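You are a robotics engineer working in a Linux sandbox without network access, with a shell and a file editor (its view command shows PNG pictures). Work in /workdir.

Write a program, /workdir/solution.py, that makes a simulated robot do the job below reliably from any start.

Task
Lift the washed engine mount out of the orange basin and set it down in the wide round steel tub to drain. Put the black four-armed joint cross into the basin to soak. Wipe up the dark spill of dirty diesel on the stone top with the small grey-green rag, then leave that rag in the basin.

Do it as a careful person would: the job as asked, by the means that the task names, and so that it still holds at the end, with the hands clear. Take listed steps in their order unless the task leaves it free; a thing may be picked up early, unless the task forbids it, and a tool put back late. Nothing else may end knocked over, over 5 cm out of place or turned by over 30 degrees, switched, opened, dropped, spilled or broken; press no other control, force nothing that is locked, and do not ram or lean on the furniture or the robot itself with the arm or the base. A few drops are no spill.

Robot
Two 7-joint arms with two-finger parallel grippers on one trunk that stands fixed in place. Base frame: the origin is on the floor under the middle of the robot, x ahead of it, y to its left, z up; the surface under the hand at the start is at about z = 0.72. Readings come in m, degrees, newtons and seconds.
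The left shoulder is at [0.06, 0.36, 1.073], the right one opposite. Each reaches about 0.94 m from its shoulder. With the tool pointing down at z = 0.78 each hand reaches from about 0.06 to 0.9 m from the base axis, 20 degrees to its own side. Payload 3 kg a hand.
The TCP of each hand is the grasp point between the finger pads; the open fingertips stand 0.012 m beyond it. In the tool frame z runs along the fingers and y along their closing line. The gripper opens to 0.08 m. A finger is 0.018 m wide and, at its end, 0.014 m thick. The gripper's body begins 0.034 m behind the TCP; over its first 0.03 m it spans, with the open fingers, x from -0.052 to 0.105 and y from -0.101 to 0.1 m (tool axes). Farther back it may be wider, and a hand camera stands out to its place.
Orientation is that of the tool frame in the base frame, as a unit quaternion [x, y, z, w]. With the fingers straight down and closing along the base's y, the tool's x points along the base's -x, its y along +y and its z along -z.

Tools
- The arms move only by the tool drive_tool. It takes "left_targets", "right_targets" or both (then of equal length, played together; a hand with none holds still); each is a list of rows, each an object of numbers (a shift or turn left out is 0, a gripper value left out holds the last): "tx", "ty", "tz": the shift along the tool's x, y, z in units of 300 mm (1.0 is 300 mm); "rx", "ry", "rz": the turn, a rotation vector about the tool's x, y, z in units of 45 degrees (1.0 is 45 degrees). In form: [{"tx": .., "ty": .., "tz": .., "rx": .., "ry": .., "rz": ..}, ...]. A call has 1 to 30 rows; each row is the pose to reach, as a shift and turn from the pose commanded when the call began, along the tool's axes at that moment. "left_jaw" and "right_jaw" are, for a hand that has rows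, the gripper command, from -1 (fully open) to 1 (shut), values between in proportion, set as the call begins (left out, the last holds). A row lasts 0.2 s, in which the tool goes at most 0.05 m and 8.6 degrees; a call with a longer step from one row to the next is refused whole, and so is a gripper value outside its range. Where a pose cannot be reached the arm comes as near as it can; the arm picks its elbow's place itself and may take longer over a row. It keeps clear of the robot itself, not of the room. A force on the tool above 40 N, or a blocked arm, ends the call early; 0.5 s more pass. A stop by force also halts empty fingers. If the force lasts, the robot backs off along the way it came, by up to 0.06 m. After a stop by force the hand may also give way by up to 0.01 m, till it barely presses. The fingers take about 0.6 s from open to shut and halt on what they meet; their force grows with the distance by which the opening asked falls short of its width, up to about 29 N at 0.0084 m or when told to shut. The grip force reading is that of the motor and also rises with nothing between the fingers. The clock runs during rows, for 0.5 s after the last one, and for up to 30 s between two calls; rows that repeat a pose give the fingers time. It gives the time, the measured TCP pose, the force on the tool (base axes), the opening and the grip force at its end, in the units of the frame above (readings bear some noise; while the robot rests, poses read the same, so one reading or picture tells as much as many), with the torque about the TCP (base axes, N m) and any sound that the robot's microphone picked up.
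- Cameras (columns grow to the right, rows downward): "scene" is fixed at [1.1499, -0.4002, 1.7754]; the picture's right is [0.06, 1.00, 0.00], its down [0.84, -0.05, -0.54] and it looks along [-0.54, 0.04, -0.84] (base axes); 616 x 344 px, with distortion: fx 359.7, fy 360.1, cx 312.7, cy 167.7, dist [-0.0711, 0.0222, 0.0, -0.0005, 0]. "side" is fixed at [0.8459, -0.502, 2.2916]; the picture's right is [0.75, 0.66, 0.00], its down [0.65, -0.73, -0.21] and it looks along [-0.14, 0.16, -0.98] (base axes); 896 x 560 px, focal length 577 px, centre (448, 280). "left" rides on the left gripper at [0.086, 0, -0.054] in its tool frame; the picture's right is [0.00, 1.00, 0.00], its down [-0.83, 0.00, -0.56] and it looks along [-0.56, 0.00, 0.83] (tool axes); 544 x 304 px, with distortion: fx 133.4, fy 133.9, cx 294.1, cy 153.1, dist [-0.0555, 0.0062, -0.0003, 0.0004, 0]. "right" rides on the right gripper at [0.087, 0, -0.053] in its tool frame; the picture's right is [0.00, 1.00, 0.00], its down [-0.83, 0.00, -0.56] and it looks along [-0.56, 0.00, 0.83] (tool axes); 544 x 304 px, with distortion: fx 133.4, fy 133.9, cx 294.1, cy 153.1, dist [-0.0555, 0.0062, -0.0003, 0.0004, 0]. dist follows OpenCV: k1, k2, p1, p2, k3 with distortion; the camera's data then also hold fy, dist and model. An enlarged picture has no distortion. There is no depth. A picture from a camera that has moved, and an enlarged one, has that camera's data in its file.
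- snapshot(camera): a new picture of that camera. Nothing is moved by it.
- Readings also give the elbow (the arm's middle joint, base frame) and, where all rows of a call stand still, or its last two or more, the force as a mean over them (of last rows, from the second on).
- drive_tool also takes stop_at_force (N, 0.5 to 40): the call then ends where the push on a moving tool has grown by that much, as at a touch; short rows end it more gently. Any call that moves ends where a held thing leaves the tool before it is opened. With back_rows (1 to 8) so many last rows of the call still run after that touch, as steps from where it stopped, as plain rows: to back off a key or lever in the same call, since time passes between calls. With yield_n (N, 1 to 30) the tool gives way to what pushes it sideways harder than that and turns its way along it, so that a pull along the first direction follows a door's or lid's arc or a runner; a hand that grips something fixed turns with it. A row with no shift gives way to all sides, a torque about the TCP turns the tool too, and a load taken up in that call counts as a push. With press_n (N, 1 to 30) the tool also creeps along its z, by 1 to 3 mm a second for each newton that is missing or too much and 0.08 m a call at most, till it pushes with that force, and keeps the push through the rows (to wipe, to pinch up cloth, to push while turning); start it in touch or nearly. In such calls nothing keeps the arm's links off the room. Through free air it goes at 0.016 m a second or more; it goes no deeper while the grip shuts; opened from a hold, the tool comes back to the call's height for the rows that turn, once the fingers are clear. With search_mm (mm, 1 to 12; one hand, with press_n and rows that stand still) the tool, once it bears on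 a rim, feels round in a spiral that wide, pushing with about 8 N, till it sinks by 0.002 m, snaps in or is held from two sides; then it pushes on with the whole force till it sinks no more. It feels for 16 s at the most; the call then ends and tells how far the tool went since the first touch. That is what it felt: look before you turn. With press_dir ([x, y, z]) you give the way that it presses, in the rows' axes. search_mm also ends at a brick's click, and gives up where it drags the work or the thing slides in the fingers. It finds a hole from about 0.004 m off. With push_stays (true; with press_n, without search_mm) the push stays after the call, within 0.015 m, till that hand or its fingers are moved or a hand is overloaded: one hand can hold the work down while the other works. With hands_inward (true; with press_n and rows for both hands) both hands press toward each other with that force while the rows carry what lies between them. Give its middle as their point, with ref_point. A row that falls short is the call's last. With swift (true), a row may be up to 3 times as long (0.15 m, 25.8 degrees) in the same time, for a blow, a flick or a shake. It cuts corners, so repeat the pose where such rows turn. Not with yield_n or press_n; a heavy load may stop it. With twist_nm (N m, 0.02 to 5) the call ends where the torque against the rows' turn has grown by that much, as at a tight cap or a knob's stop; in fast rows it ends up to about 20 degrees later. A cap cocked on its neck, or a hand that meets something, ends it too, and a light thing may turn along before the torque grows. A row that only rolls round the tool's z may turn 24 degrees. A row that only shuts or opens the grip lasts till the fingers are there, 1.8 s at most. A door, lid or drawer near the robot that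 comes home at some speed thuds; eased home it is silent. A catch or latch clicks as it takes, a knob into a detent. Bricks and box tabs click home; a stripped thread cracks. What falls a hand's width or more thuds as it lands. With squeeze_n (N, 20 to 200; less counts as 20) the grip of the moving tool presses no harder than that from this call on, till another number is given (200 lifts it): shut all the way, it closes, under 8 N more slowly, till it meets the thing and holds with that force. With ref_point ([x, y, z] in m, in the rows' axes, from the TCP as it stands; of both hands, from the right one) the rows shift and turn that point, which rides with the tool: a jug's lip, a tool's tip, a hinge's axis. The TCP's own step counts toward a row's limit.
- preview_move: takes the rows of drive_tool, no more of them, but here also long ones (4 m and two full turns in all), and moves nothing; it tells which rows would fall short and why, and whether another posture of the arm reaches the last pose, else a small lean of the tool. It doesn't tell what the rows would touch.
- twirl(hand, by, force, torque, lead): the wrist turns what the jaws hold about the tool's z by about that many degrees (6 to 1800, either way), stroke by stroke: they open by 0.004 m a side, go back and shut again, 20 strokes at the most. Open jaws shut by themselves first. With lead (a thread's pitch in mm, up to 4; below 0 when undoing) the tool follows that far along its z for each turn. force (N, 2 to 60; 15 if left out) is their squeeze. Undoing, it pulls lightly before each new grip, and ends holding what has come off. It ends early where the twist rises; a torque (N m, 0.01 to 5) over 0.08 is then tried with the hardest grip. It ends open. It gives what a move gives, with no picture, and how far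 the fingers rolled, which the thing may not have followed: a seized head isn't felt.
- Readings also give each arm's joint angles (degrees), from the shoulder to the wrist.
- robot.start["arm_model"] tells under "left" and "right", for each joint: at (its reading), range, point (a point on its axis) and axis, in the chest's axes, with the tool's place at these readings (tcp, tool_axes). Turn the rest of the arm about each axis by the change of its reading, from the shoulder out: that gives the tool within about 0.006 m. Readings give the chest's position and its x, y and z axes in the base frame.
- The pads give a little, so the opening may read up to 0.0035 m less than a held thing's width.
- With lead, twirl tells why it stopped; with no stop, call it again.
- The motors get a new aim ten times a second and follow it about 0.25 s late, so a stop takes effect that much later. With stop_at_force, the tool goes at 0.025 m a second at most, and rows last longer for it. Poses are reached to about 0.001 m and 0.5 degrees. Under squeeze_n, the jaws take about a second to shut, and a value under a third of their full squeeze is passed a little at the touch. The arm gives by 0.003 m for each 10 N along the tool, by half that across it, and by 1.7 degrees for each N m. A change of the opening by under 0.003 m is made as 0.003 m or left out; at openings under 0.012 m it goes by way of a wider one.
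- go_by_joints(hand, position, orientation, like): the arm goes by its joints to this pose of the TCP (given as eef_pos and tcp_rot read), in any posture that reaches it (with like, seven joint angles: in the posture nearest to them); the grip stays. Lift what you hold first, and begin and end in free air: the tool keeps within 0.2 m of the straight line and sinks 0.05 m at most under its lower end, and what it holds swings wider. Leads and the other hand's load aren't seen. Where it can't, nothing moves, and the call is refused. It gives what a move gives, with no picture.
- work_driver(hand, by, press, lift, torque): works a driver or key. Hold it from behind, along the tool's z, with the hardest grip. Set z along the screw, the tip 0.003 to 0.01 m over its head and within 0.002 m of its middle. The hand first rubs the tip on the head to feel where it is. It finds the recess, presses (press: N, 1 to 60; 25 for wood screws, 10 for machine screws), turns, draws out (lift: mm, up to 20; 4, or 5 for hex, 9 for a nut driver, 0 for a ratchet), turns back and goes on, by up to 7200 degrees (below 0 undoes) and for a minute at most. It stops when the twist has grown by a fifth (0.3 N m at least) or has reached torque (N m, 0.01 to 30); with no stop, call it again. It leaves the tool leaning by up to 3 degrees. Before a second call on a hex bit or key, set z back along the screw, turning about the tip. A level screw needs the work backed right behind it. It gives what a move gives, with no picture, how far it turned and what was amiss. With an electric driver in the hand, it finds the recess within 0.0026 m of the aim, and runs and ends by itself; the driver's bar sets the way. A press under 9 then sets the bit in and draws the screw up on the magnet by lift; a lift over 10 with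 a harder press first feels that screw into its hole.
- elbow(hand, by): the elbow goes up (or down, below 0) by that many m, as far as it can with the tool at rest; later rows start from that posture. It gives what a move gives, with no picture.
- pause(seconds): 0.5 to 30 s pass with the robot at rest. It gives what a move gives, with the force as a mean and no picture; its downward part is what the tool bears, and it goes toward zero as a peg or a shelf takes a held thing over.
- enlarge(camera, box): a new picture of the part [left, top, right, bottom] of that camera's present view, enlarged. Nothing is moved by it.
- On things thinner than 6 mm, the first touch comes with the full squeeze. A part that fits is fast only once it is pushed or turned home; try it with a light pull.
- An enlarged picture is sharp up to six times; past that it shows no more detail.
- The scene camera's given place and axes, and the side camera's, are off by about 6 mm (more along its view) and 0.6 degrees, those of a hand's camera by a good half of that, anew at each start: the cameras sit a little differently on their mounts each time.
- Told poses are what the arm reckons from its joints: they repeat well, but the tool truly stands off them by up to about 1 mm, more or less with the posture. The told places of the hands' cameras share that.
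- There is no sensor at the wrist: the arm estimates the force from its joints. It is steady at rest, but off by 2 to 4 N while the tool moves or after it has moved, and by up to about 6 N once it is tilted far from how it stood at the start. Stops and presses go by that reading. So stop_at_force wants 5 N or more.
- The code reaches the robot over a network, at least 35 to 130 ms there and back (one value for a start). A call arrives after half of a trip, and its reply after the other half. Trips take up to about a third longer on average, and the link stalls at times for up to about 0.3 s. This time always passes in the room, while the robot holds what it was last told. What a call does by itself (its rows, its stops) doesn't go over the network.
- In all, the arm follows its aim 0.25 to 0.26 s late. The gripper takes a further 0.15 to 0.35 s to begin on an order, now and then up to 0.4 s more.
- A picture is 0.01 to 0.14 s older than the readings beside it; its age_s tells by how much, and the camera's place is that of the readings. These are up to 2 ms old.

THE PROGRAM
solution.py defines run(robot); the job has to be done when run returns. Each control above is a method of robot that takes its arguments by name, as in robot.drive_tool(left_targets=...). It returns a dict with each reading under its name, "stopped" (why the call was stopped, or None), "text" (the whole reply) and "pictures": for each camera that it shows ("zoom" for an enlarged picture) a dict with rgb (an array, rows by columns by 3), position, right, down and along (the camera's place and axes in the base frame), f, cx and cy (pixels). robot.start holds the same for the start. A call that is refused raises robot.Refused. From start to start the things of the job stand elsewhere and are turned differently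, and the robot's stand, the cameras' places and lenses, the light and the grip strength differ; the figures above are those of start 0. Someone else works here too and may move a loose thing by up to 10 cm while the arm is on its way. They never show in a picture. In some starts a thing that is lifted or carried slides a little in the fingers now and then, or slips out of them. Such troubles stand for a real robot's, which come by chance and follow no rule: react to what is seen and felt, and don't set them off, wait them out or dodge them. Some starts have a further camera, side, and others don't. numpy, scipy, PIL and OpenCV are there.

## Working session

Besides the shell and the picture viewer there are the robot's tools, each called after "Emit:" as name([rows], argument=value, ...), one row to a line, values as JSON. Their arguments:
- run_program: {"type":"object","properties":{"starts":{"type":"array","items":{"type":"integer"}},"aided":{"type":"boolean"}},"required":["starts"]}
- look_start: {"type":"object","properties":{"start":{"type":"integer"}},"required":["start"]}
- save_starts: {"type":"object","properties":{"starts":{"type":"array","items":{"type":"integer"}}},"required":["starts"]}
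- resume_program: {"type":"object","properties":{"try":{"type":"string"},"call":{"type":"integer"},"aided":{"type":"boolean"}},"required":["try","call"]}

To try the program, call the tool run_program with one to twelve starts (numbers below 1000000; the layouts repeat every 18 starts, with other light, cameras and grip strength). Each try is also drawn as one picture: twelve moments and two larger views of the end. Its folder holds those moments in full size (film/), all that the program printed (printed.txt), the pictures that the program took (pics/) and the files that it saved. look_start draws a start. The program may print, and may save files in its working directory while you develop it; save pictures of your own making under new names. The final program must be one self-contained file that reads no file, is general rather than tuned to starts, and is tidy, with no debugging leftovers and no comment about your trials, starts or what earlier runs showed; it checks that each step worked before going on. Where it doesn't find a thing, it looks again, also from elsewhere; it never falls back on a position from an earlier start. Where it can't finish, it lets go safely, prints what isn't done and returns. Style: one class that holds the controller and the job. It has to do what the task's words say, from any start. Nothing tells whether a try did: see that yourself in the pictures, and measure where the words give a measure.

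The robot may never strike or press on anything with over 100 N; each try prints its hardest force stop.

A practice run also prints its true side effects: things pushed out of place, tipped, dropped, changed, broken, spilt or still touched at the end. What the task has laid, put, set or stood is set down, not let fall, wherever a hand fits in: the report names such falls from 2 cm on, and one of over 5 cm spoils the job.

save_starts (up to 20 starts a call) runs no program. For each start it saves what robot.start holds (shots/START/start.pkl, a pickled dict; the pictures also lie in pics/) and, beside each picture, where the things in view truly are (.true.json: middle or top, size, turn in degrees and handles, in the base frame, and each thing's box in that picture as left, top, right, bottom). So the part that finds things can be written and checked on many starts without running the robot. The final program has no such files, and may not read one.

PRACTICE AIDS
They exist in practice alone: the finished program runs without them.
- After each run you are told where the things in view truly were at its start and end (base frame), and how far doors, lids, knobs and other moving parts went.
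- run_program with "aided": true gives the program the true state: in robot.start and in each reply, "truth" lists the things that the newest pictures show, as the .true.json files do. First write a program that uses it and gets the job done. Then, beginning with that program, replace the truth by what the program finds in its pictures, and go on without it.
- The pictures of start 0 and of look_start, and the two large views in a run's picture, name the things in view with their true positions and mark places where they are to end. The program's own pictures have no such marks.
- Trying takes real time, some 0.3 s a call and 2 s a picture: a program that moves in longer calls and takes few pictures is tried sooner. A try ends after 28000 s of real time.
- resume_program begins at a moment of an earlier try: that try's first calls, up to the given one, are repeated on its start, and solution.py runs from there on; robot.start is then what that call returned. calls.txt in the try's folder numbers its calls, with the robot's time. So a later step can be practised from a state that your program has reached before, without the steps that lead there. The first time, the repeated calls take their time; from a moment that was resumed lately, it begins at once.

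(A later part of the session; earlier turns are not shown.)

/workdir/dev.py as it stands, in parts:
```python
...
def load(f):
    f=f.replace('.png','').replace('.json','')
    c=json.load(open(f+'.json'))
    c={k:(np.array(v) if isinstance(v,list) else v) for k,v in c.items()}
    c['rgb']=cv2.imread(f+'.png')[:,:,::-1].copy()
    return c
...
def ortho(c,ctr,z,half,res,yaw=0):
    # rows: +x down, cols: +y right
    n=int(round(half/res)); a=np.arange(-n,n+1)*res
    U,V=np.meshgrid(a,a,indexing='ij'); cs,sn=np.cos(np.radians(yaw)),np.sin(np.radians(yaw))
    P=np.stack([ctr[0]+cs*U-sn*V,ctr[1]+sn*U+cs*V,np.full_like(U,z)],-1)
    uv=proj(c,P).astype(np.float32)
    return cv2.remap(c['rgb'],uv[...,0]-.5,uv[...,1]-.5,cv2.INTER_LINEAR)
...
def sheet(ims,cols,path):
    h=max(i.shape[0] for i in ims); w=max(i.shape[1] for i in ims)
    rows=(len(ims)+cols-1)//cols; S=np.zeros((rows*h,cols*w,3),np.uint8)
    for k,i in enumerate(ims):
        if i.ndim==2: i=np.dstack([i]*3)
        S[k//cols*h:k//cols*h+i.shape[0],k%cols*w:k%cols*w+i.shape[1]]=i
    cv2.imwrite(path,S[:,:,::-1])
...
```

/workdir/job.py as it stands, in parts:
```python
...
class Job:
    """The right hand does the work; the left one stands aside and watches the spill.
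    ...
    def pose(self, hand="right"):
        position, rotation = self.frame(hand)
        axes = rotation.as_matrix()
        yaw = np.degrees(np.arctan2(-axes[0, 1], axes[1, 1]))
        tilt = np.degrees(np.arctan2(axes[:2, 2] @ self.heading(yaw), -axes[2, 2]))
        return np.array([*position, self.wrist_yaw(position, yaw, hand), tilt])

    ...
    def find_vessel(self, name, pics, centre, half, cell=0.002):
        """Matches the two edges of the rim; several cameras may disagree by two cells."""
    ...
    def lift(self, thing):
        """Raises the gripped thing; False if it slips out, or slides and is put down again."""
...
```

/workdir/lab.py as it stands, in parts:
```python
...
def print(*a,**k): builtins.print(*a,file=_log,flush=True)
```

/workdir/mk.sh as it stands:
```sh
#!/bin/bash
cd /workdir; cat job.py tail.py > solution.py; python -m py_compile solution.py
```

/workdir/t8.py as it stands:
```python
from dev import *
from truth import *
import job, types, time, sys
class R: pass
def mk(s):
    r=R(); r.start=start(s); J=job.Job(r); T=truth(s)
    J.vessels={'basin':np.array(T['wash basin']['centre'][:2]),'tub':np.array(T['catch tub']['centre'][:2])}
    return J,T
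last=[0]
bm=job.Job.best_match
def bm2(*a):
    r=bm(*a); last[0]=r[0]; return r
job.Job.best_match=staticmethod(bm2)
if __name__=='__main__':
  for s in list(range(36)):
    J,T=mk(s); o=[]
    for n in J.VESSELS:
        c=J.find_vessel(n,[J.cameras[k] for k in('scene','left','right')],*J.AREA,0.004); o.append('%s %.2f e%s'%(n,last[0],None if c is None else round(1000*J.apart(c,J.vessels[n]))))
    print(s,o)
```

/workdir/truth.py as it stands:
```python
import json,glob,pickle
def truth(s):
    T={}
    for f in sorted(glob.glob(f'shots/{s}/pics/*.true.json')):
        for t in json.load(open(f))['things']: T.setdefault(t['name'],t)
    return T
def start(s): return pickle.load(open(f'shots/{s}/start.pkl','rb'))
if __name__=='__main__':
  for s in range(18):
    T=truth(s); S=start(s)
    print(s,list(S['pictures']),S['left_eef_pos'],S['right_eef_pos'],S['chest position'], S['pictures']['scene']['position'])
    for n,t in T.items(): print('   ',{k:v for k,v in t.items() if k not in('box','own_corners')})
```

Emit:
run_program(starts=[5001,5002,5003,5004,5005,5006,5007,5008,5009,5010,5011,5012])

```text
start 5001: the program ran to its end; ended at 265 s after 133 calls; force stops 0; side effects: none; picture: runs/040_start5001/film.png
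truly, at the start (base frame, m): engine mount middle [0.748, -0.467, 0.793], turned 120.0 degrees; catch tub middle [0.831, -0.08, 0.76], turned -90.0 degrees; universal joint cross middle [0.328, -0.387, 0.733], turned 111.0 degrees; wash basin middle [0.701, -0.47, 0.789], turned -90.0 degrees; small rag middle [0.422, 0.075, 0.729], its own corners [[0.389, 0.035, 0.72], [0.391, 0.035, 0.72], [0.39, 0.034, 0.723], [0.39, 0.038, 0.728]], 23% lying open; stud nut middle [0.741, -0.43, 0.832], turned 120.0 degrees
truly, at the end (base frame, m): engine mount middle [0.81, -0.061, 0.793], turned 180.0 degrees; catch tub middle [0.831, -0.08, 0.76], turned -90.0 degrees; universal joint cross middle [0.737, -0.476, 0.737], turned 135.0 degrees; wash basin middle [0.701, -0.47, 0.789], turned -90.0 degrees; small rag middle [0.698, -0.414, 0.74], its own corners [[0.719, -0.459, 0.749], [0.722, -0.458, 0.75], [0.72, -0.463, 0.749], [0.71, -0.468, 0.748]], 18% lying open

start 5002: the program ran to its end; ended at 257 s after 130 calls; force stops 0; side effects: none; picture: runs/040_start5002/film.png
truly, at the start (base frame, m): engine mount middle [0.742, -0.567, 0.793], turned 120.0 degrees; catch tub middle [0.825, -0.18, 0.76], turned -90.0 degrees; universal joint cross middle [0.358, -0.508, 0.733], turned -34.0 degrees; wash basin middle [0.695, -0.57, 0.789], turned -90.0 degrees; small rag middle [0.422, -0.025, 0.729], its own corners [[0.389, -0.065, 0.72], [0.391, -0.065, 0.72], [0.39, -0.066, 0.723], [0.39, -0.062, 0.728]], 23% lying open
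truly, at the end (base frame, m): engine mount middle [0.825, -0.156, 0.793], turned 180.0 degrees; catch tub middle [0.825, -0.18, 0.76], turned -90.0 degrees; universal joint cross middle [0.737, -0.58, 0.737], turned -45.0 degrees; wash basin middle [0.695, -0.57, 0.789], turned -90.0 degrees; small rag middle [0.697, -0.52, 0.741], its own corners [[0.725, -0.563, 0.748], [0.725, -0.562, 0.749], [0.723, -0.564, 0.749], [0.71, -0.573, 0.747]], 18% lying open; pebble middle [0.484, 0.621, 0.952], turned 42.0 degrees

start 5003: the program ran to its end; ended at 271 s after 130 calls; force stops 0; side effects: none; picture: runs/040_start5003/film.png
truly, at the start (base frame, m): engine mount middle [0.617, -0.645, 0.793], turned 120.0 degrees; catch tub middle [0.708, -0.181, 0.76], turned -5.0 degrees; universal joint cross middle [0.341, -0.334, 0.733], turned 166.0 degrees; wash basin middle [0.57, -0.648, 0.789], turned -90.0 degrees; small rag middle [0.422, -0.025, 0.729], its own corners [[0.389, -0.065, 0.72], [0.391, -0.065, 0.72], [0.39, -0.066, 0.723], [0.39, -0.062, 0.728]], 23% lying open; stud nut middle [0.61, -0.608, 0.832], turned 120.0 degrees; stud nut middle [0.646, -0.67, 0.832], turned 120.0 degrees; emery paper middle [0.507, -0.621, 0.734], its own corners [[0.5, -0.65, 0.724], [0.538, -0.617, 0.724], [0.513, -0.591, 0.724], [0.475, -0.624, 0.73]], 85% lying open
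truly, at the end (base frame, m): engine mount middle [0.704, -0.171, 0.793], turned 180.0 degrees; catch tub middle [0.708, -0.181, 0.76], turned -5.0 degrees; universal joint cross middle [0.607, -0.668, 0.737], turned 135.0 degrees; wash basin middle [0.57, -0.648, 0.789], turned -90.0 degrees; small rag middle [0.568, -0.607, 0.739], its own corners [[0.591, -0.653, 0.749], [0.593, -0.652, 0.749], [0.59, -0.657, 0.75], [0.585, -0.659, 0.75]], 18% lying open; pebble middle [0.484, 0.621, 0.952], turned 42.0 degrees

start 5004: the program ran to its end; ended at 263 s after 132 calls; force stops 0; side effects: none; picture: runs/040_start5004/film.png
truly, at the start (base frame, m): engine mount middle [0.738, -0.517, 0.793], turned 120.0 degrees; catch tub middle [0.688, -0.05, 0.76], turned 4.0 degrees; universal joint cross middle [0.352, -0.368, 0.733], turned 163.0 degrees; wash basin middle [0.691, -0.52, 0.789], turned -90.0 degrees; small rag middle [0.472, 0.025, 0.729], its own corners [[0.439, -0.015, 0.72], [0.441, -0.015, 0.72], [0.44, -0.016, 0.723], [0.44, -0.012, 0.728]], 23% lying open; stud nut middle [0.731, -0.48, 0.832], turned 120.0 degrees; stud nut middle [0.767, -0.542, 0.832], turned 120.0 degrees
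truly, at the end (base frame, m): engine mount middle [0.689, -0.029, 0.793], turned 180.0 degrees; catch tub middle [0.688, -0.05, 0.76], turned 4.0 degrees; universal joint cross middle [0.739, -0.543, 0.738], turned 140.0 degrees; wash basin middle [0.691, -0.52, 0.789], turned -90.0 degrees; small rag middle [0.692, -0.475, 0.737], its own corners [[0.641, -0.501, 0.732], [0.642, -0.501, 0.732], [0.64, -0.499, 0.735], [0.64, -0.492, 0.739]], 20% lying open; pebble middle [0.534, 0.671, 0.952], turned 42.0 degrees

start 5005: the program ran to its end; ended at 116 s after 48 calls; force stops 0; side effects: basin was pushed out of place; engine mount was dropped, not set down; something was spilt; engine mount was let fall 14 cm into its place; picture: runs/040_start5005/film.png
truly, at the start (base frame, m): engine mount middle [0.617, -0.685, 0.793], turned 120.0 degrees; catch tub middle [0.716, -0.238, 0.76], turned 82.0 degrees; universal joint cross middle [0.428, -0.315, 0.733], turned 40.0 degrees; wash basin middle [0.57, -0.688, 0.789], turned -90.0 degrees; small rag middle [0.422, -0.025, 0.729], its own corners [[0.389, -0.065, 0.72], [0.391, -0.065, 0.72], [0.39, -0.066, 0.723], [0.39, -0.062, 0.728]], 23% lying open; mount bracket middle [0.55, 0.079, 0.745], turned -90.0 degrees; stud nut middle [0.61, -0.648, 0.832], turned 120.0 degrees; stud nut middle [0.646, -0.71, 0.832], turned 120.0 degrees; emery paper middle [0.508, -0.661, 0.734], its own corners [[0.501, -0.69, 0.724], [0.539, -0.657, 0.724], [0.514, -0.631, 0.724], [0.476, -0.664, 0.73]], 84% lying open
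truly, at the end (base frame, m): engine mount middle [0.687, -0.641, 0.761], turned 112.0 degrees; catch tub middle [0.716, -0.238, 0.76], turned 82.0 degrees; universal joint cross middle [0.428, -0.315, 0.733], turned 40.0 degrees; wash basin middle [0.601, -0.675, 0.815], turned -88.0 degrees; small rag middle [0.422, -0.025, 0.729], its own corners [[0.389, -0.065, 0.72], [0.391, -0.065, 0.72], [0.39, -0.066, 0.723], [0.39, -0.062, 0.728]], 23% lying open
Stopped, as the mount is nowhere to be seen. Not done: set the engine mount down in the tub; put the joint cross into the basin; wipe up the spill; leave the rag in the basin.

start 5006: the program ran to its end; ended at 256 s after 130 calls; force stops 0; side effects: none; picture: runs/040_start5006/film.png
truly, at the start (base frame, m): engine mount middle [0.667, -0.631, 0.793], turned 120.0 degrees; catch tub middle [0.675, -0.213, 0.76], turned -2.0 degrees; universal joint cross middle [0.451, -0.314, 0.733], turned 0.0 degrees; wash basin middle [0.62, -0.634, 0.789], turned -90.0 degrees; small rag middle [0.472, 0.025, 0.729], its own corners [[0.439, -0.015, 0.72], [0.441, -0.015, 0.72], [0.44, -0.016, 0.723], [0.44, -0.012, 0.728]], 23% lying open; mount bracket middle [0.6, 0.132, 0.745], turned -90.0 degrees
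truly, at the end (base frame, m): engine mount middle [0.669, -0.19, 0.793], turned -180.0 degrees; catch tub middle [0.675, -0.213, 0.76], turned -2.0 degrees; universal joint cross middle [0.655, -0.649, 0.737], turned -44.0 degrees; wash basin middle [0.62, -0.634, 0.789], turned -90.0 degrees; small rag middle [0.619, -0.594, 0.742], its own corners [[0.637, -0.647, 0.751], [0.638, -0.645, 0.751], [0.635, -0.648, 0.751], [0.621, -0.645, 0.753]], 18% lying open; pebble middle [0.534, 0.671, 0.952], turned 42.0 degrees

start 5007: the program ran to its end; ended at 259 s after 130 calls; force stops 0; side effects: none; picture: runs/040_start5007/film.png
truly, at the start (base frame, m): engine mount middle [0.617, -0.657, 0.793], turned 120.0 degrees; catch tub middle [0.7, -0.27, 0.76], turned -90.0 degrees; universal joint cross middle [0.388, -0.344, 0.733], turned 155.0 degrees; wash basin middle [0.57, -0.66, 0.789], turned -90.0 degrees; small rag middle [0.422, 0.025, 0.729], its own corners [[0.389, -0.015, 0.72], [0.391, -0.015, 0.72], [0.39, -0.016, 0.723], [0.39, -0.012, 0.728]], 23% lying open; stud nut middle [0.61, -0.62, 0.832], turned 120.0 degrees
truly, at the end (base frame, m): engine mount middle [0.699, -0.244, 0.793], turned -180.0 degrees; catch tub middle [0.7, -0.27, 0.76], turned -90.0 degrees; universal joint cross middle [0.613, -0.682, 0.737], turned 144.0 degrees; wash basin middle [0.57, -0.66, 0.789], turned -90.0 degrees; small rag middle [0.577, -0.615, 0.737], its own corners [[0.522, -0.635, 0.734], [0.525, -0.636, 0.733], [0.523, -0.635, 0.734], [0.524, -0.626, 0.739]], 20% lying open; pebble middle [0.484, 0.671, 0.952], turned 42.0 degrees

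start 5008: the program ran to its end; ended at 266 s after 141 calls; force stops 1, the hardest at 40 N; side effects: none; picture: runs/040_start5008/film.png
truly, at the start (base frame, m): engine mount middle [0.717, -0.687, 0.793], turned 120.0 degrees; catch tub middle [0.732, -0.209, 0.76], turned -177.0 degrees; universal joint cross middle [0.396, -0.384, 0.733], turned 104.0 degrees; wash basin middle [0.67, -0.69, 0.789], turned -90.0 degrees; small rag middle [0.522, 0.025, 0.729], its own corners [[0.489, -0.015, 0.72], [0.491, -0.015, 0.72], [0.49, -0.016, 0.723], [0.49, -0.012, 0.728]], 23% lying open; stud nut middle [0.71, -0.65, 0.832], turned 120.0 degrees; emery paper middle [0.606, -0.664, 0.734], its own corners [[0.601, -0.693, 0.724], [0.636, -0.658, 0.724], [0.608, -0.634, 0.724], [0.574, -0.67, 0.73]], 80% lying open
truly, at the end (base frame, m): engine mount middle [0.733, -0.189, 0.793], turned 180.0 degrees; catch tub middle [0.732, -0.209, 0.76], turned -177.0 degrees; universal joint cross middle [0.715, -0.712, 0.737], turned 142.0 degrees; wash basin middle [0.67, -0.69, 0.789], turned -90.0 degrees; small rag middle [0.673, -0.642, 0.736], its own corners [[0.623, -0.664, 0.732], [0.625, -0.665, 0.732], [0.622, -0.663, 0.734], [0.621, -0.656, 0.738]], 19% lying open

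start 5009: the program ran to its end; ended at 104 s after 57 calls; force stops 0; side effects: none; picture: runs/040_start5009/film.png
truly, at the start (base frame, m): engine mount middle [0.617, -0.46, 0.793], turned 120.0 degrees; catch tub middle [0.704, -0.02, 0.76], turned 90.0 degrees; universal joint cross middle [0.34, -0.273, 0.733], turned -90.0 degrees; wash basin middle [0.57, -0.463, 0.789], turned -90.0 degrees; small rag middle [0.422, 0.025, 0.729], its own corners [[0.389, -0.015, 0.72], [0.391, -0.015, 0.72], [0.39, -0.016, 0.723], [0.39, -0.012, 0.728]], 23% lying open; stud nut middle [0.61, -0.423, 0.832], turned 120.0 degrees; emery paper middle [0.508, -0.436, 0.734], its own corners [[0.501, -0.465, 0.724], [0.538, -0.432, 0.724], [0.512, -0.406, 0.724], [0.475, -0.439, 0.73]], 83% lying open; stud nut middle [0.646, -0.485, 0.832], turned 120.0 degrees; wash rag middle [0.529, -0.554, 0.733], its own corners [[0.5, -0.582, 0.75], [0.561, -0.584, 0.741], [0.559, -0.524, 0.724], [0.497, -0.523, 0.729]], 96% lying open
truly, at the end (base frame, m): engine mount middle [0.69, 0.006, 0.793], turned -180.0 degrees; catch tub middle [0.704, -0.02, 0.76], turned 89.0 degrees; universal joint cross middle [0.387, -0.185, 0.733], turned -90.0 degrees; wash basin middle [0.57, -0.463, 0.789], turned -90.0 degrees; small rag middle [0.422, 0.025, 0.729], its own corners [[0.389, -0.015, 0.72], [0.391, -0.015, 0.72], [0.39, -0.016, 0.723], [0.39, -0.012, 0.728]], 23% lying open; pebble middle [0.484, 0.671, 0.952], turned 42.0 degrees; emery paper middle [0.508, -0.436, 0.734], its own corners [[0.501, -0.465, 0.724], [0.538, -0.432, 0.724], [0.512, -0.406, 0.724], [0.475, -0.439, 0.73]], 83% lying open; mount bracket middle [0.55, 0.303, 0.745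], turned -90.0 degrees; wash rag middle [0.529, -0.554, 0.733], its own corners [[0.5, -0.582, 0.75], [0.561, -0.584, 0.741], [0.559, -0.524, 0.724], [0.497, -0.523, 0.729]], 96% lying open
Stopped, as the hand cannot reach into the basin. Not done: put the joint cross into the basin; wipe up the spill; leave the rag in the basin.

start 5010: the program ran to its end; ended at 268 s after 132 calls; force stops 0; side effects: none; picture: runs/040_start5010/film.png
truly, at the start (base frame, m): engine mount middle [0.756, -0.617, 0.793], turned 120.0 degrees; catch tub middle [0.674, -0.148, 0.76], turned 90.0 degrees; universal joint cross middle [0.39, -0.54, 0.733], turned 111.0 degrees; wash basin middle [0.709, -0.62, 0.789], turned -90.0 degrees; small rag middle [0.422, -0.075, 0.729], its own corners [[0.389, -0.115, 0.72], [0.391, -0.115, 0.72], [0.39, -0.116, 0.723], [0.39, -0.112, 0.728]], 23% lying open
truly, at the end (base frame, m): engine mount middle [0.673, -0.124, 0.793], turned -180.0 degrees; catch tub middle [0.674, -0.148, 0.76], turned 90.0 degrees; universal joint cross middle [0.749, -0.63, 0.737], turned 135.0 degrees; wash basin middle [0.709, -0.62, 0.789], turned -90.0 degrees; small rag middle [0.714, -0.564, 0.74], its own corners [[0.746, -0.608, 0.741], [0.746, -0.607, 0.741], [0.743, -0.61, 0.744], [0.737, -0.615, 0.75]], 21% lying open; pebble middle [0.484, 0.571, 0.952], turned 42.0 degrees; big rag middle [0.48, 0.683, 0.956], its own corners [[0.397, 0.683, 0.945], [0.396, 0.683, 0.945], [0.395, 0.684, 0.946], [0.397, 0.684, 0.949]], 21% lying open; open spanner middle [0.558, 0.666, 0.948], turned 178.0 degrees

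start 5011: the program ran to its end; ended at 258 s after 130 calls; force stops 0; side effects: none; picture: runs/040_start5011/film.png
truly, at the start (base frame, m): engine mount middle [0.717, -0.467, 0.793], turned 120.0 degrees; catch tub middle [0.8, -0.08, 0.76], turned -90.0 degrees; universal joint cross middle [0.301, -0.194, 0.733], turned -30.0 degrees; wash basin middle [0.67, -0.47, 0.789], turned -90.0 degrees; small rag middle [0.422, 0.075, 0.729], its own corners [[0.389, 0.035, 0.72], [0.391, 0.035, 0.72], [0.39, 0.034, 0.723], [0.39, 0.038, 0.728]], 23% lying open; stud nut middle [0.71, -0.43, 0.832], turned 120.0 degrees; emery paper middle [0.607, -0.442, 0.734], its own corners [[0.601, -0.472, 0.724], [0.638, -0.439, 0.724], [0.612, -0.413, 0.724], [0.575, -0.446, 0.73]], 82% lying open; stud nut middle [0.746, -0.492, 0.832], turned 120.0 degrees; wash rag middle [0.629, -0.561, 0.733], its own corners [[0.6, -0.588, 0.75], [0.662, -0.59, 0.74], [0.659, -0.531, 0.724], [0.598, -0.529, 0.729]], 97% lying open
truly, at the end (base frame, m): engine mount middle [0.799, -0.065, 0.793], turned -180.0 degrees; catch tub middle [0.8, -0.08, 0.76], turned -90.0 degrees; universal joint cross middle [0.708, -0.485, 0.737], turned -45.0 degrees; wash basin middle [0.67, -0.47, 0.789], turned -90.0 degrees; small rag middle [0.669, -0.425, 0.74], its own corners [[0.692, -0.471, 0.748], [0.693, -0.469, 0.749], [0.692, -0.47, 0.75], [0.686, -0.475, 0.75]], 18% lying open
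truly, parts that move: ball stud turns from 0 (shut) to 22 (open) degrees: -0 at the start, -0 to -0 on the way, -0 at the end

start 5012: the program ran to its end; ended at 256 s after 132 calls; force stops 0; side effects: none; picture: runs/040_start5012/film.png
truly, at the start (base frame, m): engine mount middle [0.753, -0.467, 0.793], turned 120.0 degrees; catch tub middle [0.731, -0.036, 0.76], turned 170.0 degrees; universal joint cross middle [0.354, -0.286, 0.733], turned 138.0 degrees; wash basin middle [0.706, -0.47, 0.789], turned -90.0 degrees; small rag middle [0.472, 0.075, 0.729], its own corners [[0.439, 0.035, 0.72], [0.441, 0.035, 0.72], [0.44, 0.034, 0.723], [0.44, 0.038, 0.728]], 23% lying open
truly, at the end (base frame, m): engine mount middle [0.731, -0.016, 0.793], turned 180.0 degrees; catch tub middle [0.731, -0.036, 0.76], turned 169.0 degrees; universal joint cross middle [0.744, -0.48, 0.737], turned 135.0 degrees; wash basin middle [0.706, -0.47, 0.789], turned -90.0 degrees; small rag middle [0.7, -0.415, 0.741], its own corners [[0.723, -0.457, 0.746], [0.723, -0.457, 0.747], [0.724, -0.463, 0.751], [0.715, -0.468, 0.749]], 17% lying open
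```

```bash
cd /workdir; sed -n 12,48p runs/040_start5005/calls.txt | tr '\n' ';'; echo; sed -n 40,60p runs/040_start5009/calls.txt | tr '\n' ';'; ls runs/040_start5005/pics/*.png | xargs -n1 basename | tr '\n' ' '
```

```text
12 13.2 s enlarge;13 14.3 s preview_move;14 16.7 s drive_tool;15 16.7 s enlarge;16 17.2 s preview_move;17 18.0 s drive_tool;18 19.4 s drive_tool;19 19.5 s enlarge;20 25.9 s drive_tool;21 27.3 s drive_tool;22 29.2 s drive_tool;23 32.0 s drive_tool;24 34.2 s drive_tool;25 36.6 s drive_tool;26 36.6 s enlarge;27 40.3 s drive_tool;28 40.4 s enlarge;29 45.6 s drive_tool;30 45.7 s enlarge;31 50.8 s drive_tool;32 50.9 s enlarge;33 58.2 s drive_tool;34 58.3 s enlarge;35 63.7 s drive_tool;36 63.8 s enlarge;37 68.4 s drive_tool;38 68.5 s enlarge;39 74.9 s drive_tool;40 75.0 s enlarge;41 84.4 s enlarge;42 95.9 s drive_tool;43 96.0 s enlarge;44 97.0 s enlarge;45 110.4 s drive_tool;46 110.5 s enlarge;47 112.8 s drive_tool;48 115.6 s drive_tool;
40 65.4 s enlarge;41 66.3 s preview_move;42 68.3 s drive_tool;43 68.5 s enlarge;44 69.0 s preview_move;45 69.8 s drive_tool;46 72.0 s drive_tool;47 72.1 s enlarge;48 76.9 s drive_tool;49 78.4 s drive_tool;50 80.4 s drive_tool;51 84.0 s drive_tool;52 84.9 s drive_tool;53 91.1 s drive_tool;54 96.8 s drive_tool;55 98.6 s drive_tool;56 100.2 s drive_tool;57 104.0 s drive_tool;000_left.png 000_right.png 000_scene.png 000_side.png 002_zoom.png 003_zoom.png 004_zoom.png 005_zoom.png 008_right.png 010_right.png 014_zoom.png 017_zoom.png 022_zoom.png 031_zoom.png 034_zoom.png 037_zoom.png 040_zoom.png 043_zoom.png 046_zoom.png 048_zoom.png 051_zoom.png 052_zoom.png 056_zoom.png 057_zoom.png 060_zoom.png 
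```

View /workdir/runs/040_start5005/film.png

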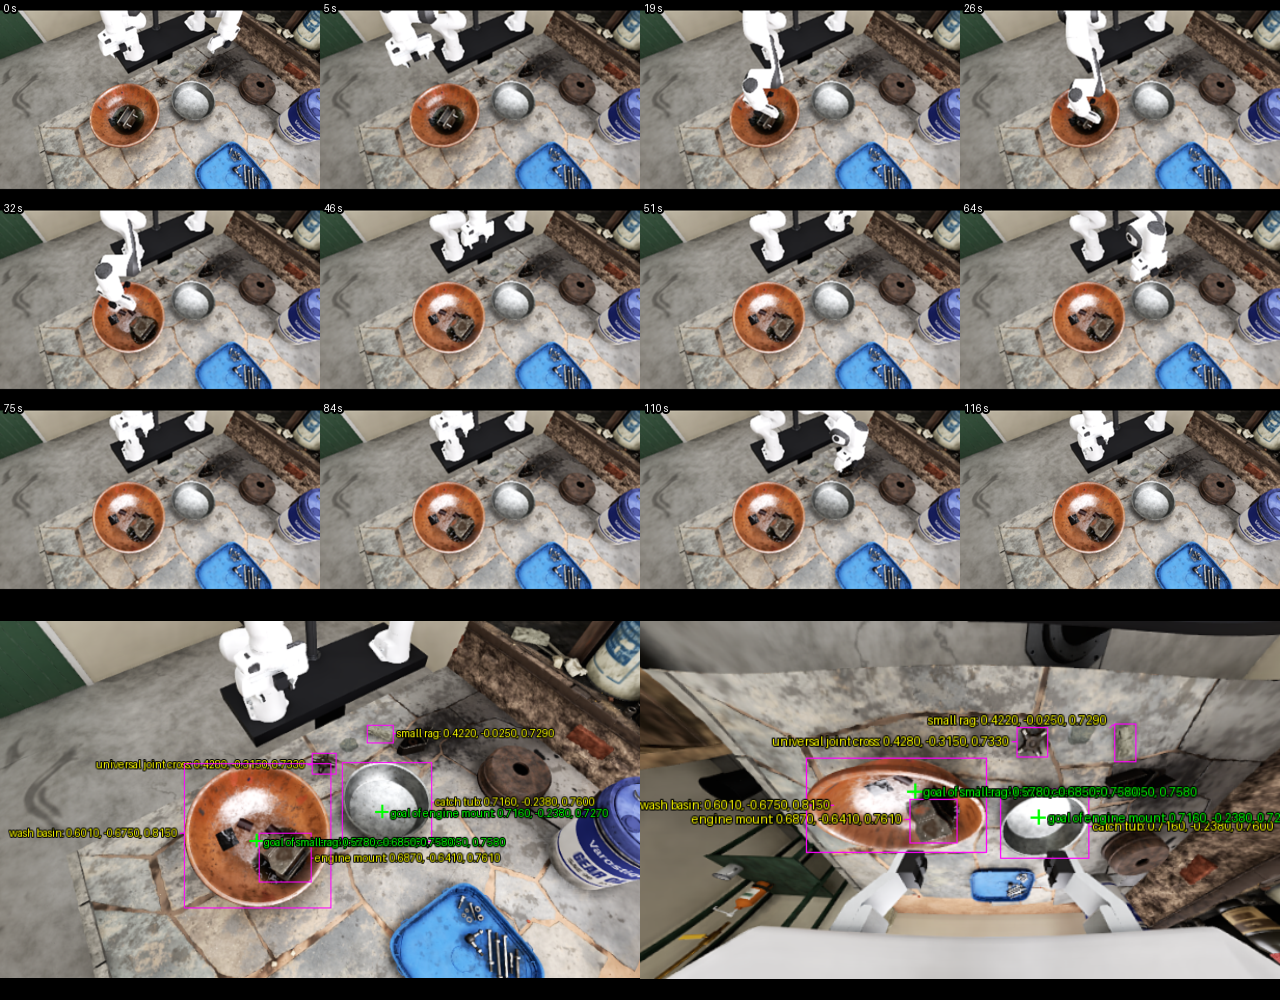

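```bash
cd /workdir; cat > h_txt.py <<'E'

def run(robot):
    print(robot.start["text"][:900])
    job = Job(robot)
    job.vessels = {"basin": np.array([0.57, -0.688]), "tub": np.array([0.716, -0.238])}
    print(job.pose(), job.lift("mount"))
    print(job.state["text"][:900])
E
cat job.py h_txt.py > solution.py
```

```text
(no output)
```

Emit:
resume_program(try="040_start5005", call=22)

```text
start 5005: the program ran to its end; ended at 32 s after 1 calls; force stops 0; side effects: basin was pushed out of place; engine mount was dropped, not set down; something was spilt; engine mount was let fall 14 cm into its place; picture: runs/041_start5005/film.png
truly, at the start (base frame, m): engine mount middle [0.617, -0.685, 0.793], turned 120.0 degrees; catch tub middle [0.716, -0.238, 0.76], turned 82.0 degrees; universal joint cross middle [0.428, -0.315, 0.733], turned 40.0 degrees; wash basin middle [0.57, -0.688, 0.789], turned -90.0 degrees; small rag middle [0.422, -0.025, 0.729], its own corners [[0.389, -0.065, 0.72], [0.391, -0.065, 0.72], [0.39, -0.066, 0.723], [0.39, -0.062, 0.728]], 23% lying open; mount bracket middle [0.55, 0.079, 0.745], turned -90.0 degrees; stud nut middle [0.61, -0.648, 0.832], turned 120.0 degrees; stud nut middle [0.646, -0.71, 0.832], turned 120.0 degrees; emery paper middle [0.508, -0.661, 0.734], its own corners [[0.501, -0.69, 0.724], [0.539, -0.657, 0.724], [0.514, -0.631, 0.724], [0.476, -0.664, 0.73]], 84% lying open
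truly, at the end (base frame, m): engine mount middle [0.686, -0.641, 0.764], turned 111.0 degrees; catch tub middle [0.716, -0.238, 0.76], turned 82.0 degrees; universal joint cross middle [0.428, -0.315, 0.733], turned 40.0 degrees; wash basin middle [0.596, -0.677, 0.81], turned -89.0 degrees; small rag middle [0.422, -0.025, 0.729], its own corners [[0.389, -0.065, 0.72], [0.391, -0.065, 0.72], [0.39, -0.066, 0.723], [0.39, -0.062, 0.728]], 23% lying open; emery paper middle [0.525, -0.696, 0.772], its own corners [[0.515, -0.725, 0.773], [0.552, -0.695, 0.758], [0.532, -0.668, 0.761], [0.494, -0.697, 0.775]], 91% lying open; wash rag middle [0.543, -0.772, 0.78], its own corners [[0.52, -0.798, 0.808], [0.577, -0.802, 0.781], [0.569, -0.744, 0.759], [0.511, -0.741, 0.781]], 87% lying open; emery paper middle [0.567, -0.629, 0.753], its own corners [[0.552, -0.658, 0.753], [0.595, -0.637, 0.737], [0.578, -0.602, 0.738], [0.535, -0.624, 0.754]], 84% lying open; stud nut middle [0.737, -0.659, 0.768], turned 111.0 degrees; stud nut middle [0.711, -0.592, 0.768], turned 111.0 degrees
time: 29.2
left_eef_pos: [0.3807, 0.3195, 1.1503]
left_tcp_rot: [0.383, 0.924, -0.001, -0.001]
left_wrist_force: [-0.6, 0.3, -1.1]
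left_mean force: [-0.61, 0.29, -1.11]
left_torque: [-0.16, -0.05, 0.14]
left_opening: 0.0802
left_finger_force: 0.1
left_joint angles: [28.4, -45.4, -16.2, 145.4, -11.7, 79.2, -25.9]
left_elbow: [-0.0778, 0.4609, 1.3511]
right_eef_pos: [0.6024, -0.693, 0.8347]
right_tcp_rot: [0.499, 0.867, 0.002, -0.001]
right_wrist_force: [-0.3, -0.3, -0.4]
right_mean force: [0.19, 0.44, -0.08]
right_torque: [-0.05, 0.3, -0.04]
right_opening: 0.0502
right_finger_force: 30.2
right_joint angles: [-26.6, 33.9, -5.2, 107.5, 5.1, 38.9, 24.9]
right_elbow: [0.2751, -0.476, 1.2891]
right joints allow a turn about the tool's z of: [120.0, -270.0]
chest position: [-0.0002, -0.0, 1.0731]
chest axes: [[1.0, 0.0, 0.0], [0.0, 1.0, 0.0001], [0.0, -0.0001, 1.0]]
[  0.6024      -0.693        0.8347     -59.84523755  -0.21356663] False
time: 32.0
left_eef_pos: [0.3808, 0.3194, 1.1503]
left_tcp_rot: [0.383, 0.924, -0.001, -0.001]
left_wrist_force: [-1.7, -0.3, 0.8]
left_torque: [-0.22, -0.23, 0.06]
left_opening: 0.0802
left_finger_force: 0.1
left_joint angles: [28.4, -45.4, -16.2, 145.4, -11.7, 79.2, -25.9]
left_elbow: [-0.0778, 0.4609, 1.3511]
right_eef_pos: [0.6028, -0.6919, 1.0181]
right_tcp_rot: [0.498, 0.867, -0.002, 0.003]
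right_wrist_force: [-1.1, -0.5, 0.4]
right_torque: [-0.03, -0.07, 0.08]
right_opening: 0.0
right_finger_force: 23.4
right_joint angles: [-24.7, 17.8, -7.3, 102.9, 2.3, 59.2, 26.8]
right_elbow: [0.2141, -0.4429, 1.3489]
right joints allow a turn about the tool's z of: [100.0, -240.0]
chest position: [-0.0001, -0.0, 1.0731]
chest axes: [[1.0, -0.0001, -0.0001], [0.0001, 1.0, 0.0001], [0.0001, -0.0001, 1.0]]
heard: thud
stopped in row 11 (right hand): the held thing left the tool; the commanded pos
```

```bash
cd /workdir; ./mk.sh
```

```text
(no output)
```

Emit:
run_program(starts=[5009])

```text
start 5009: the program ran to its end; ended at 105 s after 58 calls; force stops 0; side effects: none; picture: runs/042_start5009/film.png
truly, at the start (base frame, m): engine mount middle [0.617, -0.46, 0.793], turned 120.0 degrees; catch tub middle [0.704, -0.02, 0.76], turned 90.0 degrees; universal joint cross middle [0.34, -0.273, 0.733], turned -90.0 degrees; wash basin middle [0.57, -0.463, 0.789], turned -90.0 degrees; small rag middle [0.422, 0.025, 0.729], its own corners [[0.389, -0.015, 0.72], [0.391, -0.015, 0.72], [0.39, -0.016, 0.723], [0.39, -0.012, 0.728]], 23% lying open; stud nut middle [0.61, -0.423, 0.832], turned 120.0 degrees; emery paper middle [0.508, -0.436, 0.734], its own corners [[0.501, -0.465, 0.724], [0.538, -0.432, 0.724], [0.512, -0.406, 0.724], [0.475, -0.439, 0.73]], 83% lying open; stud nut middle [0.646, -0.485, 0.832], turned 120.0 degrees; wash rag middle [0.529, -0.554, 0.733], its own corners [[0.5, -0.582, 0.75], [0.561, -0.584, 0.741], [0.559, -0.524, 0.724], [0.497, -0.523, 0.729]], 96% lying open
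truly, at the end (base frame, m): engine mount middle [0.69, 0.005, 0.793], turned -180.0 degrees; catch tub middle [0.704, -0.02, 0.76], turned 89.0 degrees; universal joint cross middle [0.386, -0.184, 0.733], turned -90.0 degrees; wash basin middle [0.57, -0.463, 0.789], turned -90.0 degrees; small rag middle [0.422, 0.025, 0.729], its own corners [[0.389, -0.015, 0.72], [0.391, -0.015, 0.72], [0.39, -0.016, 0.723], [0.39, -0.012, 0.728]], 23% lying open; pebble middle [0.484, 0.671, 0.952], turned 42.0 degrees; emery paper middle [0.508, -0.436, 0.734], its own corners [[0.501, -0.465, 0.724], [0.538, -0.432, 0.724], [0.513, -0.406, 0.724], [0.475, -0.439, 0.73]], 83% lying open; mount bracket middle [0.55, 0.303, 0.745], turned -90.0 degrees; wash rag middle [0.529, -0.554, 0.733], its own corners [[0.5, -0.582, 0.75], [0.561, -0.584, 0.741], [0.559, -0.524, 0.724], [0.497, -0.523, 0.729]], 96% lying open
Stopped, as the hand cannot reach into the basin. Not done: put the joint cross into the basin; wipe up the spill; leave the rag in the basin.
```

```bash
cd /workdir; grep -E "find_|fetch|deliver|choose|vessel_m|END" runs/042_start5009/log.txt | cut -c1-200 | head -50
```

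```text
  find_spill <pic left> [0.480,-0.080] 0.220  -> [0.403,-0.116]
  find_rag <pic left> [0.480,-0.080] 0.220  -> [0.426,0.03,30.617]
  find_spill <pic scene> [0.480,-0.080] 0.220  -> [0.393,-0.108]
  find_spill <pic side> [0.480,-0.080] 0.220  -> [0.387,-0.115]
find_vessel basin [<pic None>,<pic None>,<pic None>] [0.600,-0.300] [0.340,0.580] 0.004  -> [0.568,-0.46]
find_vessel basin [<pic right>] [0.568,-0.46] 0.120  -> [0.546,-0.462]
find_vessel tub [<pic None>,<pic None>,<pic None>] [0.600,-0.300] [0.340,0.580] 0.004  -> [0.692,-0.016]
find_vessel tub [<pic right>] [0.692,-0.016] 0.120  -> [0.688,-0.012]
  > fetch mount 
      find_mount <pic right> [0.546,-0.462] 0.120  -> [0.598,-0.468,120.]
    choose  -> [[0.598,-0.468,1.035,-60.,0.],[0.598,-0.468,0.92,-60.,0.],[0.598,-0.468,0.835,-60.,0.]]
    find_mount <pic right> [0.598,-0.468,120.] 0.030  -> [0.602,-0.467,120.]
    choose  -> [[0.602,-0.467,1.035,-60.,0.],[0.602,-0.467,0.92,-60.,0.],[0.602,-0.467,0.835,-60.,0.]]
    find_mount <pic right> [0.602,-0.467,120.] 0.030 lenient=True -> [0.602,-0.467,120.]
  < fetch  -> [0.602,-0.467,120.]
  > deliver mount tub [[-0.,-0.],[-0.017,-0.01],[-0.035,-0.019],..] 0.835 
    choose  -> [[0.688,-0.012,1.025,0.,0.],[0.688,-0.012,0.835,0.,0.]]
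    find_vessel tub [<pic scene>,<pic left>] [0.688,-0.012] 0.130 0.004  -> [0.7,-0.008]
    vessel_moved tub  -> False
    find_vessel tub [<pic scene>,<pic left>] [0.688,-0.012] 0.130 0.004  -> [0.7,-0.008]
    vessel_moved tub  -> False
    find_mount <pic right> [0.688,-0.012,0.835,0.,0.] 0.060  -> [0.685,-0.012,0.]
  < deliver  -> True
  > fetch cross 
      find_cross <pic right> [0.480,0.000] [0.210,0.220]  -> None
      find_cross <pic right> [0.480,-0.330] [0.210,0.220]  -> [0.336,-0.275,0.]
      find_cross <pic right> [0.336,-0.275,0.] 0.120  -> [0.336,-0.274,0.]
    choose  -> [[0.328,-0.266,0.98,-45.,0.],[0.328,-0.266,0.8,-45.,10.],[0.336,-0.274,0.738,-45.,10.]]
    find_cross <pic right> [0.336,-0.274,0.] 0.030  -> [0.336,-0.272,0.]
    choose  -> [[0.328,-0.264,0.98,-45.,0.],[0.328,-0.264,0.8,-45.,10.],[0.336,-0.272,0.738,-45.,10.]]
    find_cross <pic right> [0.336,-0.272,0.] 0.030 lenient=True -> [0.335,-0.27,0.]
  < fetch  -> [0.336,-0.272,0.]
  > deliver cross basin [[0.062,-0.015]] 0.741 
    choose  -> None
END vessels={'basin': '[0.546,-0.462]', 'tub': '[0.688,-0.012]'} spill={'left': '[0.403,-0.116]', 'scene': '[0.393,-0.108]', 'side': '[0.387,-0.115]'} cpu=6
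```

```bash
cd /workdir; cat > ve.py <<'E'
import glob,re,sys,os
from t8 import *
rows=[]
for d in sorted(glob.glob('runs/0[234]*')):
    s=int(d.split('start')[1]); fs=sorted(f for f in glob.glob(d+'/pics/0[01]*_right.png') if '000_' not in f)
    if len(fs)<2 or d[5:8] in('035','036','037','038','039','041','042') or not os.path.exists(d+'/pics/002_zoom.png'): continue
    J,T=mk(s%18); true=dict(J.vessels)
    pics=[load(d+f'/pics/000_{k}') for k in('scene','left','right')]
    r=[]
    for n,f in zip(('basin','tub'),fs):
        g=J.find_vessel(n,pics,*J.AREA,0.004)
        c=J.find_vessel(n,[load(f)],true[n],0.12)
        r+=[*(1000*(g-true[n]) if g is not None else (99,99)),*(1000*(c-true[n]) if c is not None else (99,99)),last[0]]
    rows.append((d[5:],r))
A=np.array([r for _,r in rows]); np.set_printoptions(precision=2,suppress=True,linewidth=150)
print(len(A)); print('mean',A.mean(0)); print('std',A.std(0)); print('max',abs(A).max(0))
for n,r in rows:
    if max(np.hypot(r[2],r[3]),np.hypot(r[7],r[8]))>11: print(n,np.round(r,2))
E
python ve.py; python - <<'E'
import sys; sys.path.insert(0,'/workdir')
from dev import *
import job,glob
fs=sorted(f for f in glob.glob('/workdir/runs/042_start5009/pics/0[01]*_right.png') if '000_' not in f)
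ims=[]
for f,c,n in zip(fs,((0.57,-0.463),(0.704,-0.02)),('basin','tub')):
    p=load(f); S=job.Job.VESSELS[n]; im=ortho(p,c,S['rim'],0.27,0.001)
    for r in S['edges']: cv2.circle(im,(270,270),int(round(r*1000)),(0,255,0),1)
    ims.append(im)
sheet(ims,2,'/workdir/v/a.png')
E
```

```text
88
mean [-1.59  0.57  0.75 -0.61  0.59 -4.   -1.35 -3.34  1.48  0.71]
std [4.34 4.85 5.59 4.13 0.07 3.97 4.95 4.53 3.8  0.07]
max [13.   12.   24.   10.    0.69 12.   14.   18.   10.    0.85]
020_start103 [ -4.     6.     4.    -4.     0.51  -6.     4.   -12.     0.     0.64]
020_start104 [  2.     2.     4.    -2.     0.48  -4.     0.   -12.    10.     0.56]
020_start108 [ -7.     4.   -10.    -6.     0.52  -8.     2.   -12.     4.     0.69]
021_start112 [ 2.   -2.   -8.   -8.    0.53  0.   -3.    0.   -2.    0.66]
027_start2016 [  5.    -4.   -16.    -4.     0.45   0.    -6.   -18.     4.     0.64]
030_start2016 [  5.    -4.   -16.    -4.     0.44   0.    -6.   -18.     4.     0.64]
034_start4002 [-1.    4.   10.    6.    0.61 -2.    4.    6.    6.    0.74]
034_start4003 [ -6.    -2.     6.    -6.     0.48  -8.    -8.   -12.    -6.     0.55]
040_start5001 [ -1.     2.   -10.     6.     0.53  -7.     0.   -10.     8.     0.64]
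040_start5009 [ -2.     3.   -24.     2.     0.44 -12.     4.   -16.     8.     0.57]
```

View /workdir/v/a.png

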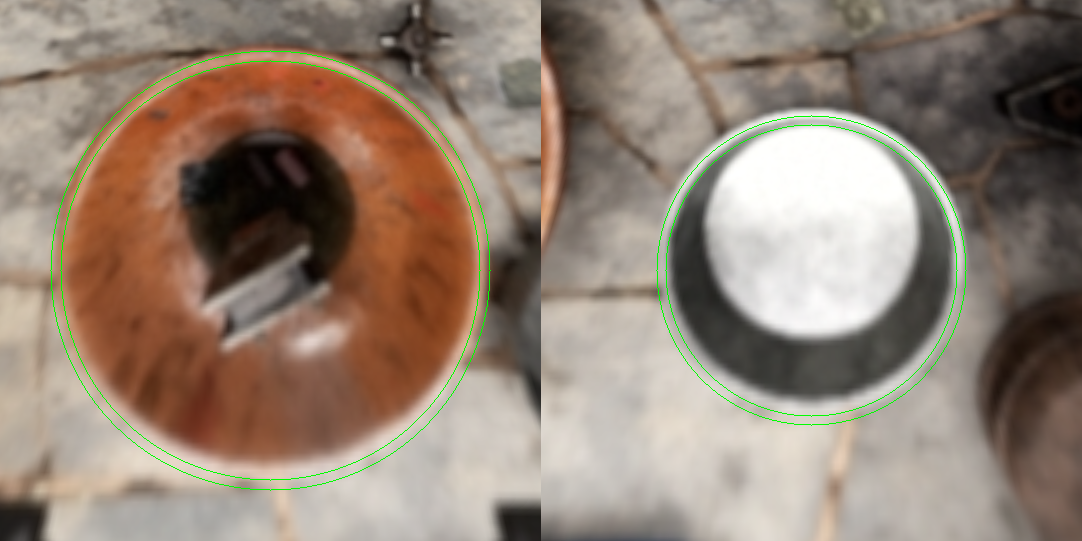

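```bash
cd /workdir; cat > ve2.py <<'E'
import glob,re,sys,os
from t8 import *
from multiprocessing import Pool
def one(d):
    s=int(d.split('start')[1]); fs=sorted(f for f in glob.glob(d+'/pics/0[01]*_right.png') if '000_' not in f)
    if len(fs)<2 or d[5:8] in('030','035','036','037','038','039','041','042') or not os.path.exists(d+'/pics/002_zoom.png'): return None
    J,T=mk(s%18); true=dict(J.vessels)
    pics=[load(d+f'/pics/000_{k}') for k in('scene','left','right')]
    side=[load(d+'/pics/000_side')] if os.path.exists(d+'/pics/000_side.png') else []
    out=[]
    for n,f in zip(('basin','tub'),fs):
        p=load(f)
        g=J.find_vessel(n,pics,*J.AREA,0.004)
        c=J.find_vessel(n,[p],g,0.12)
        j=J.find_vessel(n,[p,*pics],g,0.05,0.004)
        sc=J.find_vessel(n,[pics[0]],g,0.05)
        if sc is None: sc=g
        out.append([g-true[n],c-true[n],(g+c)/2-true[n],j-true[n],sc-true[n],(sc+c)/2-true[n],(2*g+c)/3-true[n]])
    return out
if __name__=='__main__':
    R=np.array([r for r in Pool(4).map(one,sorted(glob.glob('runs/0[234]*'))) if r])*1000
    E=np.linalg.norm(R,axis=-1); np.set_printoptions(precision=1,suppress=True)
    print(len(R),'cols: three, hand, mean, joint, scene, mean(scene,hand), 2:1'); print('rms',np.sqrt((E**2).mean(0))); print('max',E.max(0))
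E
python ve2.py
```

```text
84 cols: three, hand, mean, joint, scene, mean(scene,hand), 2:1
rms [[ 6.8  6.6  4.7  6.2 13.   7.1  5. ]
 [ 7.6  6.7  5.8  7.3 15.   7.8  6.2]]
max [[15.3 24.  13.2 13.4 29.5 15.6 11.1]
 [16.1 18.4 15.2 12.8 37.9 17.5 14.4]]
```

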